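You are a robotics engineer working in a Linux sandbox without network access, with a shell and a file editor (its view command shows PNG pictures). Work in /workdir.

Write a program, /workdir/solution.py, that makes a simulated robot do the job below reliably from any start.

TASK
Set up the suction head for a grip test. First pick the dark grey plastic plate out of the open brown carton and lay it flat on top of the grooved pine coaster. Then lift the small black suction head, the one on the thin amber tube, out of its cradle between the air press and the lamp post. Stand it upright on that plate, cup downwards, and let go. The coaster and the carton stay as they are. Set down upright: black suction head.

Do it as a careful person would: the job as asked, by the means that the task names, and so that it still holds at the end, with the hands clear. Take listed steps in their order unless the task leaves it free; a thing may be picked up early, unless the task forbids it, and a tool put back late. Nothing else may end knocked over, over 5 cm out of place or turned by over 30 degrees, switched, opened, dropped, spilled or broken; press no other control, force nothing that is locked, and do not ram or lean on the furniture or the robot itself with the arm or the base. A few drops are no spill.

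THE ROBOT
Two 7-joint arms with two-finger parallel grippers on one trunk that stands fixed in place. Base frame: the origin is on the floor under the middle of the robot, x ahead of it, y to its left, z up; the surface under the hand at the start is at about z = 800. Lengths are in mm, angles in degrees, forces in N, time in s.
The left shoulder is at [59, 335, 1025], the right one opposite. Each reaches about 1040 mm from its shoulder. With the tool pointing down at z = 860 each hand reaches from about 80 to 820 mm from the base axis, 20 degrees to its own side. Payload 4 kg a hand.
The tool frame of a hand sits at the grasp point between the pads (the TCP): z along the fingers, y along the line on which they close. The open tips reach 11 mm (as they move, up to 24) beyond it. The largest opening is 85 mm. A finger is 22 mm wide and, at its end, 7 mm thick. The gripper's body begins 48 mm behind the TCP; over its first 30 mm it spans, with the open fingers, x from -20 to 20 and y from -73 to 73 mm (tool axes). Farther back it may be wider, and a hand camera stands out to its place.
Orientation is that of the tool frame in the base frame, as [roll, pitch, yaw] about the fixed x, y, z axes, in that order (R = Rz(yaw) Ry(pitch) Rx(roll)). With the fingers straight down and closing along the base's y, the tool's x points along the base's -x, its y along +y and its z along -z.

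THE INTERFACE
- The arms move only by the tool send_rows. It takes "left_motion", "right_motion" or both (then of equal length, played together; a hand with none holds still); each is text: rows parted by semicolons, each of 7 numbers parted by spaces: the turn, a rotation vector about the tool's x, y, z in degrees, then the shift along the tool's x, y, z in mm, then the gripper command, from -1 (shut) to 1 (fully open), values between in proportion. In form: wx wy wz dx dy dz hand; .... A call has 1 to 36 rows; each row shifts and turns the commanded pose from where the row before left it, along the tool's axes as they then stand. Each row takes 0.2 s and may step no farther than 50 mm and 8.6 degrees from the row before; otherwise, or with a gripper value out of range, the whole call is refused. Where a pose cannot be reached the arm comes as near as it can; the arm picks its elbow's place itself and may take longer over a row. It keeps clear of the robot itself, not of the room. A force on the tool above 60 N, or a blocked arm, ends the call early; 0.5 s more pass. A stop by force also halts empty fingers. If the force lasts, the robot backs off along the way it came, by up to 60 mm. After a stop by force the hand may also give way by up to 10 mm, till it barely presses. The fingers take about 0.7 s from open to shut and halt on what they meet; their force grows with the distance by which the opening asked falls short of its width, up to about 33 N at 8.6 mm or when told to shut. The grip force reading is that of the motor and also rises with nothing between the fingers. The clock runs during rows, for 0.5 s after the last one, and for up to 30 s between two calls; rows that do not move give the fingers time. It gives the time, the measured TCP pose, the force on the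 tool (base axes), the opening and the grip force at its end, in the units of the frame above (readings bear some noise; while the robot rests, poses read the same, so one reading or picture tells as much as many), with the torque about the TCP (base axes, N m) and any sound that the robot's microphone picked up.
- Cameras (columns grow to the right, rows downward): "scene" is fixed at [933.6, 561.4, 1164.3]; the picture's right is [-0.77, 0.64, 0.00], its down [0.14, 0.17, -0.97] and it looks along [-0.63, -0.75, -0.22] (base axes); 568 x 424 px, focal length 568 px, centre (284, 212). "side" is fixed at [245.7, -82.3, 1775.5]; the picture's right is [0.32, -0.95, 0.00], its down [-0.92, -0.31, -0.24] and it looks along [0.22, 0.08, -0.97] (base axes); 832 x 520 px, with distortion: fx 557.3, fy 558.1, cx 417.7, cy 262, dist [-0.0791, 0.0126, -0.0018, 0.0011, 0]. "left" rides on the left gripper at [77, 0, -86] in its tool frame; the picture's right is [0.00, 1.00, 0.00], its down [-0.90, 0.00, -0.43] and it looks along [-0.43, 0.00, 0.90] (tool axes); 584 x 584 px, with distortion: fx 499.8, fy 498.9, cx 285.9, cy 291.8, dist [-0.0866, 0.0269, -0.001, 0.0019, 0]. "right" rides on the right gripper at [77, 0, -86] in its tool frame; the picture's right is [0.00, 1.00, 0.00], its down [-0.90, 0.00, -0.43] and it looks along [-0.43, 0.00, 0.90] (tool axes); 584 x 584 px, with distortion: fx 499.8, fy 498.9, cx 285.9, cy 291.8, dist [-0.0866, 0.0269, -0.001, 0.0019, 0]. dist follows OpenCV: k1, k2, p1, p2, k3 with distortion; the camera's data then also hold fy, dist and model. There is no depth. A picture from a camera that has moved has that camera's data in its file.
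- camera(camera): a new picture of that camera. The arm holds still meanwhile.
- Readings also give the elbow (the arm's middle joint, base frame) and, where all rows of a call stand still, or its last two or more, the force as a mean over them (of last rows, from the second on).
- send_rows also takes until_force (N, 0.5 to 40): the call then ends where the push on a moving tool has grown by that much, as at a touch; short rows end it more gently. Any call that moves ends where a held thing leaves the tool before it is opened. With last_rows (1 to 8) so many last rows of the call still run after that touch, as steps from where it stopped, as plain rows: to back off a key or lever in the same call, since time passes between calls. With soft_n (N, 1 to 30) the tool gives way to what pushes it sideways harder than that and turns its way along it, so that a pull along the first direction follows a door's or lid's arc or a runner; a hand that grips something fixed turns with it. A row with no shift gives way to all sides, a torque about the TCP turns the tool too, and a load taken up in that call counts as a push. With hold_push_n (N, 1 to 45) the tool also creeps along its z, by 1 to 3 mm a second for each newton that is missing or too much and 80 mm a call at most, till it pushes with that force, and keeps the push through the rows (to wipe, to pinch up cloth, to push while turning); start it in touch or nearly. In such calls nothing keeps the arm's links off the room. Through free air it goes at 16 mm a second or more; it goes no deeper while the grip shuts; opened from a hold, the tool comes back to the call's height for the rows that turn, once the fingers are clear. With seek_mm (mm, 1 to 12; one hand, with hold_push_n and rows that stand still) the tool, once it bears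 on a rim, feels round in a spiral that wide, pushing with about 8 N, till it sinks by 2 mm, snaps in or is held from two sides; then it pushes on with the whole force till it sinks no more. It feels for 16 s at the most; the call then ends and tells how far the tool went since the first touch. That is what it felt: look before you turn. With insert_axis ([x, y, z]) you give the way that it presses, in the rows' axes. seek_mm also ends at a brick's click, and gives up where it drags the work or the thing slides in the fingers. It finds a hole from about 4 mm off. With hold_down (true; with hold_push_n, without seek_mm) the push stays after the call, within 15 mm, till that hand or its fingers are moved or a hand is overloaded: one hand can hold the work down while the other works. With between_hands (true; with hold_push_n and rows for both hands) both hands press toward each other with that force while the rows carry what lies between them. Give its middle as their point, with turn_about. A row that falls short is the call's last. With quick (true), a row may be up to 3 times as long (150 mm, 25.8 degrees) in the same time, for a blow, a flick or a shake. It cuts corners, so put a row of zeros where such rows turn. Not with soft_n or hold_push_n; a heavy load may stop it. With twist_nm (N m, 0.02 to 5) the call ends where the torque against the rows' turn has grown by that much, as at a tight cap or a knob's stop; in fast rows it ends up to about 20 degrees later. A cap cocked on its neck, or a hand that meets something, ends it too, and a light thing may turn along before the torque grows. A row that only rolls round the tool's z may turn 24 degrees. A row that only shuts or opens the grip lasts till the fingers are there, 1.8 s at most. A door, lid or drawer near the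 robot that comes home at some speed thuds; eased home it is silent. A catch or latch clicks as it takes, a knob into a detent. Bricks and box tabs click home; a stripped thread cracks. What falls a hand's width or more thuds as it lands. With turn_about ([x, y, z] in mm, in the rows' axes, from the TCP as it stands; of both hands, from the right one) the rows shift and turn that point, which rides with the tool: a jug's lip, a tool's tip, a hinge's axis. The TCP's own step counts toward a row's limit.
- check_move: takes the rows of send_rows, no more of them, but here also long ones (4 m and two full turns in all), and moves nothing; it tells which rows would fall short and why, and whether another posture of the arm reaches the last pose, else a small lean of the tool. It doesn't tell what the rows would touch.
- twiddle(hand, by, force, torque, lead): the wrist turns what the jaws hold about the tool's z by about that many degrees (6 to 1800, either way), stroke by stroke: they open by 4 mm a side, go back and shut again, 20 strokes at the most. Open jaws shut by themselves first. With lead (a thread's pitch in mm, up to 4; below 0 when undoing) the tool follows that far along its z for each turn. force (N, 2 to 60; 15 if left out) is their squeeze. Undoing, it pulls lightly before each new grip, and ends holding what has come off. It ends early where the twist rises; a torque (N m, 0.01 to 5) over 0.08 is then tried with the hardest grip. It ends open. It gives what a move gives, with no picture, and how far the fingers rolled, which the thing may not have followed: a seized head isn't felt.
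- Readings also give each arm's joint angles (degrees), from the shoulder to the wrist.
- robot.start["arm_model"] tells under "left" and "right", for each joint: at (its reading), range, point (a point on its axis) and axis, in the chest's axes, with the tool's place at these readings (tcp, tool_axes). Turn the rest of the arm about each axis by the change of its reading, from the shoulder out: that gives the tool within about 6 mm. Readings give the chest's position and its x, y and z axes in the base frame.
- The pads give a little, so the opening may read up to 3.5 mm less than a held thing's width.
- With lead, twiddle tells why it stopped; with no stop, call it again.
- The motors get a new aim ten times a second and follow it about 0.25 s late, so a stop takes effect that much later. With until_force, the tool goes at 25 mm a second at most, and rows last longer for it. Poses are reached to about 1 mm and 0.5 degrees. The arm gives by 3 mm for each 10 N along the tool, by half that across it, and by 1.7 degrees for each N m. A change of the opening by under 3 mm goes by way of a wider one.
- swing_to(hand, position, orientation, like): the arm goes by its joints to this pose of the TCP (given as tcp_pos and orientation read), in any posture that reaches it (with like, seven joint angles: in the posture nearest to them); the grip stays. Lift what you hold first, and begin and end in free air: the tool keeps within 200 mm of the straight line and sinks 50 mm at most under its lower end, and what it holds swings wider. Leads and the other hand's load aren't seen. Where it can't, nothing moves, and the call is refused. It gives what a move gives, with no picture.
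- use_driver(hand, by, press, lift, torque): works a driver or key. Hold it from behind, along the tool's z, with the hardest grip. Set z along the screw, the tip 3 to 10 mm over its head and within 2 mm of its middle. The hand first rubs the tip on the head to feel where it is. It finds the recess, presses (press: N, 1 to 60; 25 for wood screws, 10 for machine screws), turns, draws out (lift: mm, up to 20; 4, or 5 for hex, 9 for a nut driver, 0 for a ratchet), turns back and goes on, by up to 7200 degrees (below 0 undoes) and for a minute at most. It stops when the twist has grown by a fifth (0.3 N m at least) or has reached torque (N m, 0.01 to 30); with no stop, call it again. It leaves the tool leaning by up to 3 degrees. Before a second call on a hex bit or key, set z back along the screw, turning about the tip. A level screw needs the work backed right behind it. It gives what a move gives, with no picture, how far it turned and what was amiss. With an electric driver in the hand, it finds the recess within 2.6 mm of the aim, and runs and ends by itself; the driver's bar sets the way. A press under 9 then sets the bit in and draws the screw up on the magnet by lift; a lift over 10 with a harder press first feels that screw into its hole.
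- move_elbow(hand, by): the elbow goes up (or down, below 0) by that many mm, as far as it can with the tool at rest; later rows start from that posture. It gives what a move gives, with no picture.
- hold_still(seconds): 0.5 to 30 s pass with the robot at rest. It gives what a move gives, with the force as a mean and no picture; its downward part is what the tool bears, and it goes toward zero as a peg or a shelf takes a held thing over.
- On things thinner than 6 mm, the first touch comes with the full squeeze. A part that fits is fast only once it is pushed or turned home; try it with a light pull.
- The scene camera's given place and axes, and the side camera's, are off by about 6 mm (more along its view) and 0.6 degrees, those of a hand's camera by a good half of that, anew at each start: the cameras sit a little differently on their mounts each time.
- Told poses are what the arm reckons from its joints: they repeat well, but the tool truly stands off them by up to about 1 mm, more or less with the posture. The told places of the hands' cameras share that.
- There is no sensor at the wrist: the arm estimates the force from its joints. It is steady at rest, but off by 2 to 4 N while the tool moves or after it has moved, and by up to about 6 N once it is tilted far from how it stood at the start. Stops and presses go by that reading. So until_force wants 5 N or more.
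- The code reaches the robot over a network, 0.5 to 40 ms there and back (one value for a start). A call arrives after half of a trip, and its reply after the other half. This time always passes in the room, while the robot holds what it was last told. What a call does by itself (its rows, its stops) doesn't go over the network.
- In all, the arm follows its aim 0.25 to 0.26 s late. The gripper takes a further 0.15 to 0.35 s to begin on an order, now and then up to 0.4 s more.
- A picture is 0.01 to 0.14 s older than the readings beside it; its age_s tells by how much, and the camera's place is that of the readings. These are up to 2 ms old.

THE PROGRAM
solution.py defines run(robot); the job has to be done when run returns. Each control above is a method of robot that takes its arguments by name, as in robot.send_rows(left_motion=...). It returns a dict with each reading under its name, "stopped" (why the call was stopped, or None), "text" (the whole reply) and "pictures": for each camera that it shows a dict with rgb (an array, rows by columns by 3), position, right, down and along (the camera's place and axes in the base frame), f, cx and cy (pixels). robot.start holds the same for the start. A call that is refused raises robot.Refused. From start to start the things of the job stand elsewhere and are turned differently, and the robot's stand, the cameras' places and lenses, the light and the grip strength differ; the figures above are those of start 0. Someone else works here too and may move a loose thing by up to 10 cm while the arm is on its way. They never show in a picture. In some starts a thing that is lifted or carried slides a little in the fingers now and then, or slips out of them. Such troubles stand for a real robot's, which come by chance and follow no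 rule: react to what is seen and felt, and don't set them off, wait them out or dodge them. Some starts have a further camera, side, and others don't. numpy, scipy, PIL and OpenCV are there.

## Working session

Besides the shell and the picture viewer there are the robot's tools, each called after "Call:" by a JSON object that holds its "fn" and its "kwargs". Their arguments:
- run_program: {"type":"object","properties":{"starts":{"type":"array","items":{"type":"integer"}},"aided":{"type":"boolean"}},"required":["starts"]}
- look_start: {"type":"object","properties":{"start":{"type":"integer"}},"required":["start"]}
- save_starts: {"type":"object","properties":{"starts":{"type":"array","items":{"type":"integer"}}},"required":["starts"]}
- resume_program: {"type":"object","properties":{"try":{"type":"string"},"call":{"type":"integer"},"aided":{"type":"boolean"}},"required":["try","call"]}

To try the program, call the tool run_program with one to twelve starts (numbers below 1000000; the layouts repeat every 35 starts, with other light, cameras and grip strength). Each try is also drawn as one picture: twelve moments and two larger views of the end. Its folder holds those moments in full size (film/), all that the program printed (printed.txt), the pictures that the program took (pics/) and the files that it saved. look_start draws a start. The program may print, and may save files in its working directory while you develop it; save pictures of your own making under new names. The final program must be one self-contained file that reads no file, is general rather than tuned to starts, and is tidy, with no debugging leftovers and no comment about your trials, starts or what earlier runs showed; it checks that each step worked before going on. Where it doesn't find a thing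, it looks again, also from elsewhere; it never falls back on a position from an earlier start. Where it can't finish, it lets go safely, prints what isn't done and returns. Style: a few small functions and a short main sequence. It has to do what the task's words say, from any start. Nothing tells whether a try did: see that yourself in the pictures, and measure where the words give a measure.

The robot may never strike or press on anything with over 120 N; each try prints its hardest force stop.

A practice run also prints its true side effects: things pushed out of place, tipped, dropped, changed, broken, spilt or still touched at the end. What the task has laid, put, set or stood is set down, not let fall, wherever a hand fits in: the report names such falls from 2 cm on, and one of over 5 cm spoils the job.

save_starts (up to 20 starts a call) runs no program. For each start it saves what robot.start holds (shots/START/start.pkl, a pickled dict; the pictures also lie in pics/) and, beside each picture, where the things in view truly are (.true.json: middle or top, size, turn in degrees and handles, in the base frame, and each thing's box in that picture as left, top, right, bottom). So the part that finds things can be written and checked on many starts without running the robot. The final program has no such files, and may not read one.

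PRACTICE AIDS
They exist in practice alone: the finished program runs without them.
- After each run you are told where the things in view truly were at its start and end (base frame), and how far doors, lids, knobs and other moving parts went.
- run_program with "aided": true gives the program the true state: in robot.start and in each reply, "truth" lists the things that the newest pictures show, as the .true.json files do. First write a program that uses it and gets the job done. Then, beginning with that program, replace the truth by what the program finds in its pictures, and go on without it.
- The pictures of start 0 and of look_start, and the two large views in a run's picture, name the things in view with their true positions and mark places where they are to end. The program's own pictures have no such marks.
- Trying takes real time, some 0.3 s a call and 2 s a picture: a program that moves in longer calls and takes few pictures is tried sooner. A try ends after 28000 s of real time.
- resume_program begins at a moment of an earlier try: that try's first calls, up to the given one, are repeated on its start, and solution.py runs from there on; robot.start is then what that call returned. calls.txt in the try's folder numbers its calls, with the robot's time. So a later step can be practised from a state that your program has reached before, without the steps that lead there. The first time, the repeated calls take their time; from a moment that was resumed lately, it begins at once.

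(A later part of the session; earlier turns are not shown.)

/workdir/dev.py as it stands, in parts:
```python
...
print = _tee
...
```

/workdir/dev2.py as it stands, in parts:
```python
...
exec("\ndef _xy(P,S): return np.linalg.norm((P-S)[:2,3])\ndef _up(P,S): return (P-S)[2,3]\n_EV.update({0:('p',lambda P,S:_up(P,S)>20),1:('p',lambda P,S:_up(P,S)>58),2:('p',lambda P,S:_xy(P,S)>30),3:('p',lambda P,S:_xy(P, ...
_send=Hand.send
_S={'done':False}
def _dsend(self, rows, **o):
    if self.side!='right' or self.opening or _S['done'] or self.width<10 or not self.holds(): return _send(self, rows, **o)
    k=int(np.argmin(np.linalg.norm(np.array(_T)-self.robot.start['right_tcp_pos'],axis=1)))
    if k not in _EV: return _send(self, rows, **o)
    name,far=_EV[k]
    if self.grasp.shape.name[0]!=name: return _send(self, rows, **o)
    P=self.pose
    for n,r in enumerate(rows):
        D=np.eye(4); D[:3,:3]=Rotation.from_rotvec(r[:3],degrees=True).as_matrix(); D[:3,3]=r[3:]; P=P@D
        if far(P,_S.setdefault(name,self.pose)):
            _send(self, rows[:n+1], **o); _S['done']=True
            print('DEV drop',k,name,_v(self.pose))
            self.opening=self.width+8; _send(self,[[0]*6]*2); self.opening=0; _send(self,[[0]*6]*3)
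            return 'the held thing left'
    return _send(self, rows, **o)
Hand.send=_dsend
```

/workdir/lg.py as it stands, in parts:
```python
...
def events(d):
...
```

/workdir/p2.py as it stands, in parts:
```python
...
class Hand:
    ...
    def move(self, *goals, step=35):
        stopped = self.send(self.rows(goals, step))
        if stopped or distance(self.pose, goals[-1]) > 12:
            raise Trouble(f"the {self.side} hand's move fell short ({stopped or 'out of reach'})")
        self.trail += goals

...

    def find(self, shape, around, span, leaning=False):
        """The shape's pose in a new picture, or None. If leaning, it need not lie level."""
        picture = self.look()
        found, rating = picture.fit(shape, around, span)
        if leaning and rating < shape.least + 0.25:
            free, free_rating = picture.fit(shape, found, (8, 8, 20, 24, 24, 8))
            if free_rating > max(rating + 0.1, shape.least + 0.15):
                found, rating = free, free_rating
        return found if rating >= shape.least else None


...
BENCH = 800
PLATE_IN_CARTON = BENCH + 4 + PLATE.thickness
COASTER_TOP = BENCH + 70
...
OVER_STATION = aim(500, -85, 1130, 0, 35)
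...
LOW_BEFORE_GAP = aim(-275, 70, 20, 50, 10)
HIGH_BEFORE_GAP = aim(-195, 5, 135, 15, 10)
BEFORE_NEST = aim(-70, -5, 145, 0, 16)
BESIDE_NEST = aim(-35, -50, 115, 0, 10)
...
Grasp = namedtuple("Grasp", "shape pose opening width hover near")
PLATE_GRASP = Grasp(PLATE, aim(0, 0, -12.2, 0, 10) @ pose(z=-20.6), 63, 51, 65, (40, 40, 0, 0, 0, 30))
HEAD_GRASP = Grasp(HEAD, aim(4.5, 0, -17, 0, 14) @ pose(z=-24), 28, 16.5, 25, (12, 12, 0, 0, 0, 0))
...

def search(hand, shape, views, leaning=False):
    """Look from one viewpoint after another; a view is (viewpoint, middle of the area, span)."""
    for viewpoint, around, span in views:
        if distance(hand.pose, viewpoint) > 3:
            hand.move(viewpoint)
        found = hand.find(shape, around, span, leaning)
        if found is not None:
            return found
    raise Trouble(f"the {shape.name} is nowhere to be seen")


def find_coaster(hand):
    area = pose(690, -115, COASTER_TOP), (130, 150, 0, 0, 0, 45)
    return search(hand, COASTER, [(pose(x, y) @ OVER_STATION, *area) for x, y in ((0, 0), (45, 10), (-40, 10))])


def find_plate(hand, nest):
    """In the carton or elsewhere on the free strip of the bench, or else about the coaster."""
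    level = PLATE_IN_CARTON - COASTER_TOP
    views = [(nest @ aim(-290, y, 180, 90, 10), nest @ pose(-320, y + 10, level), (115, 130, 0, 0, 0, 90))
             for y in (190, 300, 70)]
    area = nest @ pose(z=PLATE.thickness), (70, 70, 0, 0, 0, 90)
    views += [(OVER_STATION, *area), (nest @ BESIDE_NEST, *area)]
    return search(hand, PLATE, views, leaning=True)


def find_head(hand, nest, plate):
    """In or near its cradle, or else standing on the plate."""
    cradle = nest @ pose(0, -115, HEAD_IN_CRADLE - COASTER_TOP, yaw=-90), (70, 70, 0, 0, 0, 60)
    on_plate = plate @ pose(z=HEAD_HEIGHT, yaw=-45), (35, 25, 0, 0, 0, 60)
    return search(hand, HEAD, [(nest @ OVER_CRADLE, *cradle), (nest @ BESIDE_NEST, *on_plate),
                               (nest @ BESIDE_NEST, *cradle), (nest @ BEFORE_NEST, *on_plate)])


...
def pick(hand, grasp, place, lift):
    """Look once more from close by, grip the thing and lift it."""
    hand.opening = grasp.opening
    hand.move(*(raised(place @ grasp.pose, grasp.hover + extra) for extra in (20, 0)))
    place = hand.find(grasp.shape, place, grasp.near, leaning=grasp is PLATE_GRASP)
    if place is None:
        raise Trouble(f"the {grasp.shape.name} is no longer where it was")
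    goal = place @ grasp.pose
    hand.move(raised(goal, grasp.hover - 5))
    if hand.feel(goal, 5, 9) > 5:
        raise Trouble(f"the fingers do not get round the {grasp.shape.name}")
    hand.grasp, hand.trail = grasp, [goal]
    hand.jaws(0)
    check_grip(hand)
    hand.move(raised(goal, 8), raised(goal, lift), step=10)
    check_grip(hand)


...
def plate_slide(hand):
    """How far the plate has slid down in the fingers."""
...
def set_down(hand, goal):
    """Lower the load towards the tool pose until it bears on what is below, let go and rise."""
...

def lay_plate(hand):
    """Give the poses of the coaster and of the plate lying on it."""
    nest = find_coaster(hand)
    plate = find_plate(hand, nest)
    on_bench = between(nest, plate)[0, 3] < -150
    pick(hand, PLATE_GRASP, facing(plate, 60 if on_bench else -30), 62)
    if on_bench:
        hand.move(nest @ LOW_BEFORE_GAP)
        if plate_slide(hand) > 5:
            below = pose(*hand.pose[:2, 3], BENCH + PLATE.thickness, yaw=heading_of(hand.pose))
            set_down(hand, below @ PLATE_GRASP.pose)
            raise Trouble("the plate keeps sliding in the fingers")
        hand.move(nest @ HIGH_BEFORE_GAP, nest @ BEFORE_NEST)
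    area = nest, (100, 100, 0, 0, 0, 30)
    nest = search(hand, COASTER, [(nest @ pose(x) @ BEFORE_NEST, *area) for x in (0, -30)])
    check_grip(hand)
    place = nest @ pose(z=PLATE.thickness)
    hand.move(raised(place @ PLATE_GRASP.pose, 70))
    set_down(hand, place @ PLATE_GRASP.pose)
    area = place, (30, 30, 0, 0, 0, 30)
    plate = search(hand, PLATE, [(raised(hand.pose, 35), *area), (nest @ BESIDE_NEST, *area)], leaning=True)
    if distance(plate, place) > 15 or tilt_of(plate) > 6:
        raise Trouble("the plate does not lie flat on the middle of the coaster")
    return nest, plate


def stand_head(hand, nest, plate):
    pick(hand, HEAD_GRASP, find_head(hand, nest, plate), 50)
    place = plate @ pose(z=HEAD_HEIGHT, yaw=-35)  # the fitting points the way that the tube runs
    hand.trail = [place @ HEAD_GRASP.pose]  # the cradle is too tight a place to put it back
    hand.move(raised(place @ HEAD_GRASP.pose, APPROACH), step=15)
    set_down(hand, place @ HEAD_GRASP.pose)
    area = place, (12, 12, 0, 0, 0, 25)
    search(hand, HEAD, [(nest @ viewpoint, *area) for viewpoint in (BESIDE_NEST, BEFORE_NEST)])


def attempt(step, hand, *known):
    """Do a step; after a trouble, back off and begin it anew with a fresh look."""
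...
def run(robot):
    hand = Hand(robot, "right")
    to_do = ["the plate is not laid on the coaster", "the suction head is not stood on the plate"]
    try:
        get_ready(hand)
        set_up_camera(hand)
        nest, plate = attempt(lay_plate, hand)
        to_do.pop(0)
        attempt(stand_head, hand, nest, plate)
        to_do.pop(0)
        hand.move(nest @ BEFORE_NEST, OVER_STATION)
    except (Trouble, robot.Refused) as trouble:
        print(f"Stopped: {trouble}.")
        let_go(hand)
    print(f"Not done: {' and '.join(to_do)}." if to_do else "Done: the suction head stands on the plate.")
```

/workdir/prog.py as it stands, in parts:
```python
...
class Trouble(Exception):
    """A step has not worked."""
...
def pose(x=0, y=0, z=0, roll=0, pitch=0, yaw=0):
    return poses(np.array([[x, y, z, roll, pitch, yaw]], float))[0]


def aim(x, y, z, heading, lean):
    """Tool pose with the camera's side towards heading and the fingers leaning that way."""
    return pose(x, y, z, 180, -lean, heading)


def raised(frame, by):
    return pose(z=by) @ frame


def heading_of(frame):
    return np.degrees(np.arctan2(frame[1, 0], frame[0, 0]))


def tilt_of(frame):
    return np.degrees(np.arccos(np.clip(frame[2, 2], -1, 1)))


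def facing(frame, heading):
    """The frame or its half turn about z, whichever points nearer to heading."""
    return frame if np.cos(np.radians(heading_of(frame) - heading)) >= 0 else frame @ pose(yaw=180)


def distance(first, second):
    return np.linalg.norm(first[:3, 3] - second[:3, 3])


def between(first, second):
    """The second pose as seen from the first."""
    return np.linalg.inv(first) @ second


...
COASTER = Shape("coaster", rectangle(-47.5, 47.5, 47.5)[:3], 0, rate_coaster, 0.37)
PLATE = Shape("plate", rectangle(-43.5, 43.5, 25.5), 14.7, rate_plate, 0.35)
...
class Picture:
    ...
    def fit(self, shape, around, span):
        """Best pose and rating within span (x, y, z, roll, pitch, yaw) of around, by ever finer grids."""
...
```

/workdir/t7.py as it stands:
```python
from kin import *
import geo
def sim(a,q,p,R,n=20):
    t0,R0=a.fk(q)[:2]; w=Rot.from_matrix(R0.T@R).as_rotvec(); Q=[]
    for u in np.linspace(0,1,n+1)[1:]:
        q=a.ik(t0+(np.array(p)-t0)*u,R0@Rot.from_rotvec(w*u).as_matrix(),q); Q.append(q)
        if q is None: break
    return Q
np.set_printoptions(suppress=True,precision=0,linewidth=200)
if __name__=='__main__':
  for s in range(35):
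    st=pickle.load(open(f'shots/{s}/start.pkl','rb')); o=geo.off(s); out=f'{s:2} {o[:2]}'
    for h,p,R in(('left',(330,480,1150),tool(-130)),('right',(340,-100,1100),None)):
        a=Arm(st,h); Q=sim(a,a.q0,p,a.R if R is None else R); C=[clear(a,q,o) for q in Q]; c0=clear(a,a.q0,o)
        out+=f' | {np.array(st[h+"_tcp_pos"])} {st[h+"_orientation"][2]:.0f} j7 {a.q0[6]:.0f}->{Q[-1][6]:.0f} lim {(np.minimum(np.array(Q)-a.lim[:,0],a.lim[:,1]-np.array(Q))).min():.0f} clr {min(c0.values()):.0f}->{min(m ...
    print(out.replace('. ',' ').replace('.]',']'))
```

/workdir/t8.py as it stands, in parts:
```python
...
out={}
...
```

```bash
cd /workdir && python lg.py -c runs/013_start5 | cut -c1-150 | sed -n 26,75p
```

```text
  37.4 send_ [666.9 -64.9 963.2 179.9 -10.    0.3] w 12.0 F [-1.5  0.1 -0.8]   
  38.1 send_ [666.7 -65.  965.4 179.9 -10.    0.3] w 12.0 F [-2.2  0.  -1.6]   
  40.1 send_ [ 499.7  -85.6 1129.6 -179.5  -35.1    0. ] w 12.0 F [-1.5  2.9  1.5]   
    fit 10 coaster [670.7 -65.6 870.    0.    0.   -0.2] 0.38 err [ 1.7 -0.6  0.  -0.2] tilt 0
  44.0 send_ [ 382.9  126.5 1049.8 -179.9   -9.7   89.5] w 12.0 F [-1.  -1.   1.1]   
    fit 11 plate [459.2  15.8 818.7   0.    0.   32.1] -0.53 err [-212.8   81.8  -65.8   29.1] tilt 0
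    fit 11 plate [455.1  25.  841.6  36.3  -6.   32.8] -0.37 err [-216.9   91.   -42.9   29.8] tilt 0
  47.5 send_ [ 382.   235.2 1049.3  179.8  -10.1   89.9] w 12.0 F [-0.1  0.6 -1.3]   
    fit 12 plate [386.  123.6 818.7   0.    0.   12.5] -0.11 err [-286.   189.6  -65.8    9.5] tilt 0
    fit 12 plate [386.5 133.9 826.6   3.7  21.3  14.9] -0.04 err [-285.5  199.9  -57.9   11.9] tilt 0
  51.5 send_ [ 379.9    5.1 1049.8 -179.9  -10.1   89.5] w 12.0 F [-0.2  0.6  0.7]   
    fit 13 plate [ 381.  -109.2  818.7    0.     0.     5.6] -0.46 err [-291.   -43.2  -65.8    2.6] tilt 0
    fit 13 plate [380.7 -99.9 832.3 -46.6  -0.8  12.7] -0.4 err [-291.3  -33.9  -52.2    9.7] tilt 0
  57.1 send_ [ 500.9  -84.6 1130.6  180.   -35.1    0.1] w 12.0 F [ 0.5  1.2 -1.1]   
    fit 14 plate [670.7 -65.8 884.7   0.    0.    3. ] 0.4 err [-1.3  0.2  0.2  0. ] tilt 0
    fit 14 plate [669.3 -65.7 889.4  -7.7   4.1   1.3] 0.46 err [-2.7  0.3  4.9 -1.7] tilt 0
  61.4 send_ [665.9 -65.7 957.6 179.9  -9.9   2.9] w 62.8 F [0.1 1.  0.2]   
    fit 15 plate [671.4 -66.6 884.7   0.    0.    3.2] 0.56 err [-0.6 -0.6  0.2  0.2] tilt 0
    fit 15 plate [672.1 -65.2 889.7 -15.8   1.4   3.4] 0.7 err [0.1 0.8 5.2 0.4] tilt 0
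  65.0 send_ [668.8 -62.5 957.7 164.4  -8.3   6.3] w 62.8 F [-2.   0.5  1. ]   
  68.1 send_ [668.1 -64.5 898.4 164.   -8.3   6.2] w 62.8 F [0.  0.2 3. ] {'until_force': 9}  
  69.9 send_ [669.2 -61.2 908.4 163.7  -8.4   6.3] w 0.0 F [-0.5  2.2  5.6]  stopped in row 2 (right hand): the held thing left the tool; the commande
     TXT Trouble: the plate is not between the fingers.
  71.6 send_ [669.1 -61.2 908.4 163.7  -8.4   6.3] w 12.0 F [-0.7 -0.8 -0.7]   
  73.0 send_ [669.8 -63.  961.3 163.8  -8.5   6.3] w 12.0 F [-2.2 -0.5 -1.5]   
  75.1 send_ [ 500.1  -84.6 1130.  -179.9  -34.7   -0.1] w 12.0 F [-3.   0.5  0.4]   
    fit 17 coaster [671.  -72.8 870.    0.    0.   -0.8] 0.24 err [ 1.  -0.8  0.  -0.8] tilt 0
  76.4 send_ [ 546.   -74.7 1129.3  179.4  -35.1    0.2] w 12.0 F [-1.1 -0.2  1.6]   
    fit 18 coaster [669.9 -74.2 870.    0.    0.   -0.7] 0.24 err [-0.1 -2.2  0.  -0.7] tilt 0
  78.0 send_ [ 459.8  -75.2 1130.6 -179.7  -35.2    0. ] w 12.0 F [-0.9  0.4  0.7]   
    fit 19 coaster [ 660.6 -267.5  870.     0.     0.   -25.3] 0.15 err [  -9.4 -195.5    0.   -25.3] tilt 0
     TXT Trouble: the coaster is nowhere to be seen.
  79.2 send_ [ 459.5  -74.9 1130.9 -179.9  -35.     0. ] w 12.0 F [-0.8 -0.3  0.8]   
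  80.1 send_ [ 499.5  -85.2 1130.3 -179.9  -34.9    0. ] w 12.0 F [-1.2  2.1 -0.7]   
    fit 20 coaster [668.9 -73.1 870.    0.    0.   -0.9] 0.23 err [-1.1 -1.1  0.  -0.9] tilt 0
  81.4 send_ [ 545.9  -75.2 1129.2  180.   -34.9    0. ] w 12.0 F [-0.9  0.1  1.4]   
    fit 21 coaster [670.6 -73.8 870.    0.    0.   -0.2] 0.24 err [ 0.6 -1.8  0.  -0.2] tilt 0
  83.0 send_ [ 459.2  -74.4 1130.4 -179.7  -35.2   -0.1] w 12.0 F [-0.6  1.1  2.3]   
    fit 22 coaster [ 659.9 -268.   870.     0.     0.   -27.9] 0.14 err [ -10.1 -196.     0.   -27.9] tilt 0
     TXT Trouble: the coaster is nowhere to be seen.
  84.2 send_ [ 459.4  -74.5 1130.4 -179.9  -35.     0. ] w 12.0 F [-1.   1.1  2.9]   
  85.1 send_ [ 499.9  -85.2 1130.6  179.7  -35.3    0.2] w 12.0 F [-3.7  2.3  0.4]   
    fit 23 coaster [669.7 -73.3 870.    0.    0.   -0.8] 0.25 err [-0.3 -1.3  0.  -0.8] tilt 0
  86.5 send_ [ 545.4  -75.3 1129.   179.9  -34.9   -0.2] w 12.0 F [-0.6 -0.5 -0.5]   
    fit 24 coaster [670.4 -73.4 870.    0.    0.    0.4] 0.24 err [ 0.4 -1.4  0.   0.4] tilt 0
  88.0 send_ [ 459.9  -75.2 1130.4 -179.6  -35.1   -0.2] w 12.0 F [-0.9  0.9  0.3]   
    fit 25 coaster [ 660.7 -266.6  870.     0.     0.   -27. ] 0.15 err [  -9.3 -194.6    0.   -27. ] tilt 0
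     TXT Trouble: the coaster is nowhere to be seen.
  89.1 send_ [ 460.1  -74.8 1130.3 -179.8  -34.9   -0.1] w 12.0 F [-0.3  0.7  0.5]   
     TXT Stopped: the coaster is nowhere to be seen.
```

```bash
cd /workdir && python - <<'E'
from lg import *
import glob
for d in sorted(glob.glob('runs/01[0-3]_*')):
    prev=None;out=[]
    for k,v in events(d):
        if k=='LOOK' and 'carton' in v['truth']:
            c=np.array(v['truth']['carton'])
            if prev is not None and abs(c-prev).max()>0.5: out.append((v['n'],v['call']['t'],(c-prev).round(1).tolist()))
            prev=c
    if out: print(d,out)
E
cat geo.py | head -70; cat t8.py
```

```text
runs/013_start10 [(6, 30.6, [2.0, 1.0, 0.0, 1.0, 0.0])]
runs/013_start11 [(11, 55.4, [2.0, 0.0, 0.0, 0.0, 0.0]), (14, 71.8, [1.0, 0.0, 0.0, 1.0, 0.0]), (17, 87.9, [1.0, 0.0, 0.0, 0.0, 0.0])]
runs/013_start2 [(17, 88.2, [1.0, 0.0, 0.0, 0.0, 0.0])]
runs/013_start4 [(6, 29.2, [1.0, 0.0, 0.0, 0.0, 0.0])]
import json,glob,pickle,numpy as np,cv2
def truth(s):
    T={}
    for f in glob.glob(f'/workdir/shots/{s}/pics/*.true.json'):
        for t in json.load(open(f))['things']: T[t['name']]=t
    return T
def off(s):
    return np.array(truth(s)['black suction head']['centre'])-[653,-245,885]
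def load(path,shift=(0,0,0)):
    c=json.load(open(path.replace('.png','.json')))
    for k in('position','right','down','along'): c[k]=np.array(c[k],float)
    c['position']=c['position']-np.array(shift)
    c['bgr']=cv2.imread(path); c['rgb']=c['bgr'][...,::-1].copy()
    return c
def cam(s,name): return load(f'/workdir/shots/{s}/pics/000_{name}.png',off(s))
def KD(c): return np.array([[c['f'],0,c['cx']],[0,c.get('fy',c['f']),c['cy']],[0,0,1.]]),np.array(c.get('dist',[0]*5),float)
def RR(c): return np.array([c['right'],c['down'],c['along']])
def proj(c,P):
    P=np.asarray(P,float).reshape(-1,3); q=(P-c['position'])@RR(c).T
    K,D=KD(c)
    return cv2.projectPoints(q,np.zeros(3),np.zeros(3),K,D)[0].reshape(-1,2)
def ray(c,uv):
    K,D=KD(c); n=cv2.undistortPoints(np.asarray(uv,float).reshape(-1,1,2),K,D).reshape(-1,2)
    d=np.c_[n,np.ones(len(n))]@RR(c); return d/np.linalg.norm(d,axis=1)[:,None]
def onz(c,uv,z):
    d=ray(c,uv); return c['position']+d*((z-c['position'][2])/d[:,2])[:,None]
def onax(c,uv,ax,v):
    d=ray(c,uv); return c['position']+d*((v-c['position'][ax])/d[:,ax])[:,None]
def tri(obs):
    A=np.zeros((3,3));b=np.zeros(3)
    for c,uv in obs:
        d=ray(c,uv)[0];M=np.eye(3)-np.outer(d,d);A+=M;b+=M@c['position']
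    p=np.linalg.solve(A,b)
    return p.round(1),[round(float(np.linalg.norm(proj(c,p)[0]-uv)),1) for c,uv in obs]
def box(im,c,lo,hi,col=(0,255,0),s=1,o=(0,0)):
    import itertools
    V=np.array(list(itertools.product(*zip(lo,hi))),float)
    for i in range(8):
        for j in range(i):
            if bin(i^j).count('1')==1:
                P=np.linspace(V[i],V[j],30); q=(P-c['position'])@RR(c).T
                ok=(q[:,2]>20)&(np.hypot(q[:,0],q[:,1])<1.2*q[:,2])
                if ok.sum()>1: cv2.polylines(im,[(((proj(c,P[ok])-o+.5)*s-.5)*16).astype('int32')],False,col,1,cv2.LINE_AA,4)
import kin,pickle,numpy as np
from t7 import sim
from prog import *
np.set_printoptions(suppress=True,precision=0,linewidth=200)
st=pickle.load(open('shots/0/start.pkl','rb')); a=kin.Arm(st,'right')
out={}
for o in [(0,0,0),(0,50,0),(0,-50,0),(50,0,0),(50,50,0),(50,-50,0)]:
    n=pose(669+o[0],-115+o[1],870); pl=n@pose(-310,210,-51.3,yaw=90)@PLATE_GRASP.pose; g=n@pose(z=14.7)@PLATE_GRASP.pose
    h=n@pose(-16,-117,38,yaw=-90)@HEAD_GRASP.pose; s=n@pose(z=60.7,yaw=-35)@HEAD_GRASP.pose
    q=a.ik(OVER_BENCH[:3,3],OVER_BENCH[:3,:3],WORKING_POSTURE)
    path=[('station',OVER_STATION),('st2',pose(50,-15)@OVER_STATION),('st3',pose(0,40)@OVER_STATION),('b1',n@aim(-290,190,180,90,10)),('b2',n@aim(-290,300,180,90,10)),('b3',n@aim(-290,70,180,90,10)),('station2',OVER_STATION),('beside0',n@BESIDE_NEST),('station3',OVER_STATION),('b1b',n@aim(-290,190,180,90,10)),('pick',pl),('lift',raised(pl,62)),('low',n@LOW_BEFORE_GAP),('high',n@HIGH_BEFORE_GAP),('before',n@BEFORE_NEST),('before-30',n@pose(-30)@BEFORE_NEST),('g70',raised(g,70)),('g',g),('g75',raised(g,75)),('cradle',n@OVER_CRADLE),('h45',raised(h,45)),('h',h),('h50',raised(h,50)),('cradle2',n@OVER_CRADLE),('h50b',raised(h,50)),('s27',raised(s,27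)),('s',s),('s48',raised(s,48)),('beside',n@BESIDE_NEST),('before2',n@BEFORE_NEST),('end',OVER_STATION)]
    for k,G in path:
        Q=sim(a,q,G[:3,3],G[:3,:3],12)
        if Q[-1] is None: out.setdefault(k,[]).append('UNREACH'); continue
        q=Q[-1]; C=[kin.clear(a,x,o) for x in Q]; m={kk:min(c[kk] for c in C) for kk in C[0]}; w=min(m,key=m.get)
        lim=np.minimum(np.array(Q)-a.lim[:,0],a.lim[:,1]-np.array(Q)).min()
        out.setdefault(k,[]).append(f'{w}{m[w]:.0f} e{q[3]:.0f} l{lim:.0f}')
for k,v in out.items(): print(f'{k:10}',' | '.join(v))
```

```bash
cd /workdir && cp p2.py p2_v3.py && cp p1.py p1_v3.py && python - <<'E'
s=open('p2.py').read()
s=s.replace("pose(z=-20.6), 63, 51","pose(z=-21), 60, 51")
s=s.replace('''        if leaning and rating < shape.least + 0.25:
            free, free_rating = picture.fit(shape, found, (8, 8, 20, 24, 24, 8))
            if free_rating > max(rating + 0.1, shape.least + 0.15):
''','''        if leaning and rating < shape.least + 0.12:
            free, free_rating = picture.fit(shape, found, (8, 8, 20, 24, 24, 8))
            if free_rating > max(rating, shape.least) + 0.15:
''')
a=s.index('def find_plate'); b=s.index('def find_head')
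s=s[:a]+'''def on_bench_side(nest, frame):
    return between(nest, frame)[0, 3] < -150


def find_plate(hand, nest):
    """In the carton, elsewhere on the free strip of the bench or about the coaster; the nearer side first."""
    level = PLATE_IN_CARTON - COASTER_TOP
    bench = [(nest @ aim(-290, y, 180, 90, 10), nest @ pose(-320, y + 10, level), (115, 130, 0, 0, 0, 90))
             for y in (190, 300, 70)]
    station = [(viewpoint, nest @ pose(z=PLATE.thickness), (70, 70, 0, 0, 0, 90))
               for viewpoint in (OVER_STATION, nest @ BESIDE_NEST)]
    return search(hand, PLATE, bench + station if on_bench_side(nest, hand.pose) else station[::-1] + bench)


'''+s[b:]
s=s.replace('''def search(hand, shape, views, leaning=False):''','''def search(hand, shape, views):''')
s=s.replace("found = hand.find(shape, around, span, leaning)","found = hand.find(shape, around, span)")
s=s.replace("hand.find(grasp.shape, place, grasp.near, leaning=grasp is PLATE_GRASP)","hand.find(grasp.shape, place, grasp.near)")
s=s.replace('''    def find(self, shape, around, span, leaning=False):
        """The shape's pose in a new picture, or None. If leaning, it need not lie level."""''','''    def find(self, shape, around, span):
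        """The shape's pose in a new picture, or None. A plate on the bench may lean on the carton."""''')
s=s.replace("if leaning and rating <","if shape is PLATE and around[2, 3] < COASTER_TOP - 10 and rating <")
a=s.index('def lay_plate'); b=s.index('def stand_head')
s=s[:a]+'''def lay_plate(hand, nest):
    """Give the pose of the plate lying on the coaster."""
    plate = find_plate(hand, nest)
    on_bench = on_bench_side(nest, plate)
    pick(hand, PLATE_GRASP, facing(plate, 60 if on_bench else -30), 62)
    if on_bench:
        hand.move(nest @ LOW_BEFORE_GAP)
        if plate_slide(hand) > 5:
            below = pose(*hand.pose[:2, 3], BENCH + PLATE.thickness, yaw=heading_of(hand.pose))
            set_down(hand, below @ PLATE_GRASP.pose)
            raise Trouble("the plate has slid in the fingers and needs a new grip")
        hand.move(nest @ HIGH_BEFORE_GAP, nest @ BEFORE_NEST)
    area = nest, (100, 100, 0, 0, 0, 30)
    place = raised(search(hand, COASTER, [(nest @ pose(x) @ BEFORE_NEST, *area) for x in (0, -30)]), PLATE.thickness)
    hand.move(raised(place @ PLATE_GRASP.pose, 70))
    set_down(hand, place @ PLATE_GRASP.pose)
    area = place, (30, 30, 0, 0, 0, 30)
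    plate = search(hand, PLATE, [(raised(hand.pose, 35), *area), (nest @ BESIDE_NEST, *area)])
    if distance(plate, place) > 12:
        raise Trouble("the plate does not lie on the middle of the coaster")
    return plate


'''+s[b:]
s=s.replace("        nest, plate = attempt(lay_plate, hand)","        nest = find_coaster(hand)\n        plate = attempt(lay_plate, hand, nest)")
open('p2.py','w').write(s)
s=open('p1.py').read()
a=s.index('def tilt_of'); b=s.index('def facing')
open('p1.py','w').write(s[:a]+s[b:])
s=open('dev2.py').read()
s=s.replace("    P=self.pose\n","    P=self.pose; rows0=rows; rows=[[v/6 for v in r] for r in rows for _ in range(6)]\n").replace("            return 'the held thing left'\n    return _send(self, rows, **o)","            return 'the held thing left'\n    return _send(self, rows0, **o)")
s=s.replace("_send=Hand.send","_EV={k:('p',lambda P,S,d=d:_xy(P,S)>d) for k,d in zip(range(12,20),(12,22,52,58,64,72,82,36))}\n_EV[20]=('p',lambda P,S:_xy(P,S)>300 and P[2,3]<965)\n_send=Hand.send")
open('dev2.py','w').write(s)
E
cat p1.py p2.py > prog.py; cat prog.py dev.py dev2.py > solution.py; python -c "import solution"
```

```text
(no output)
```

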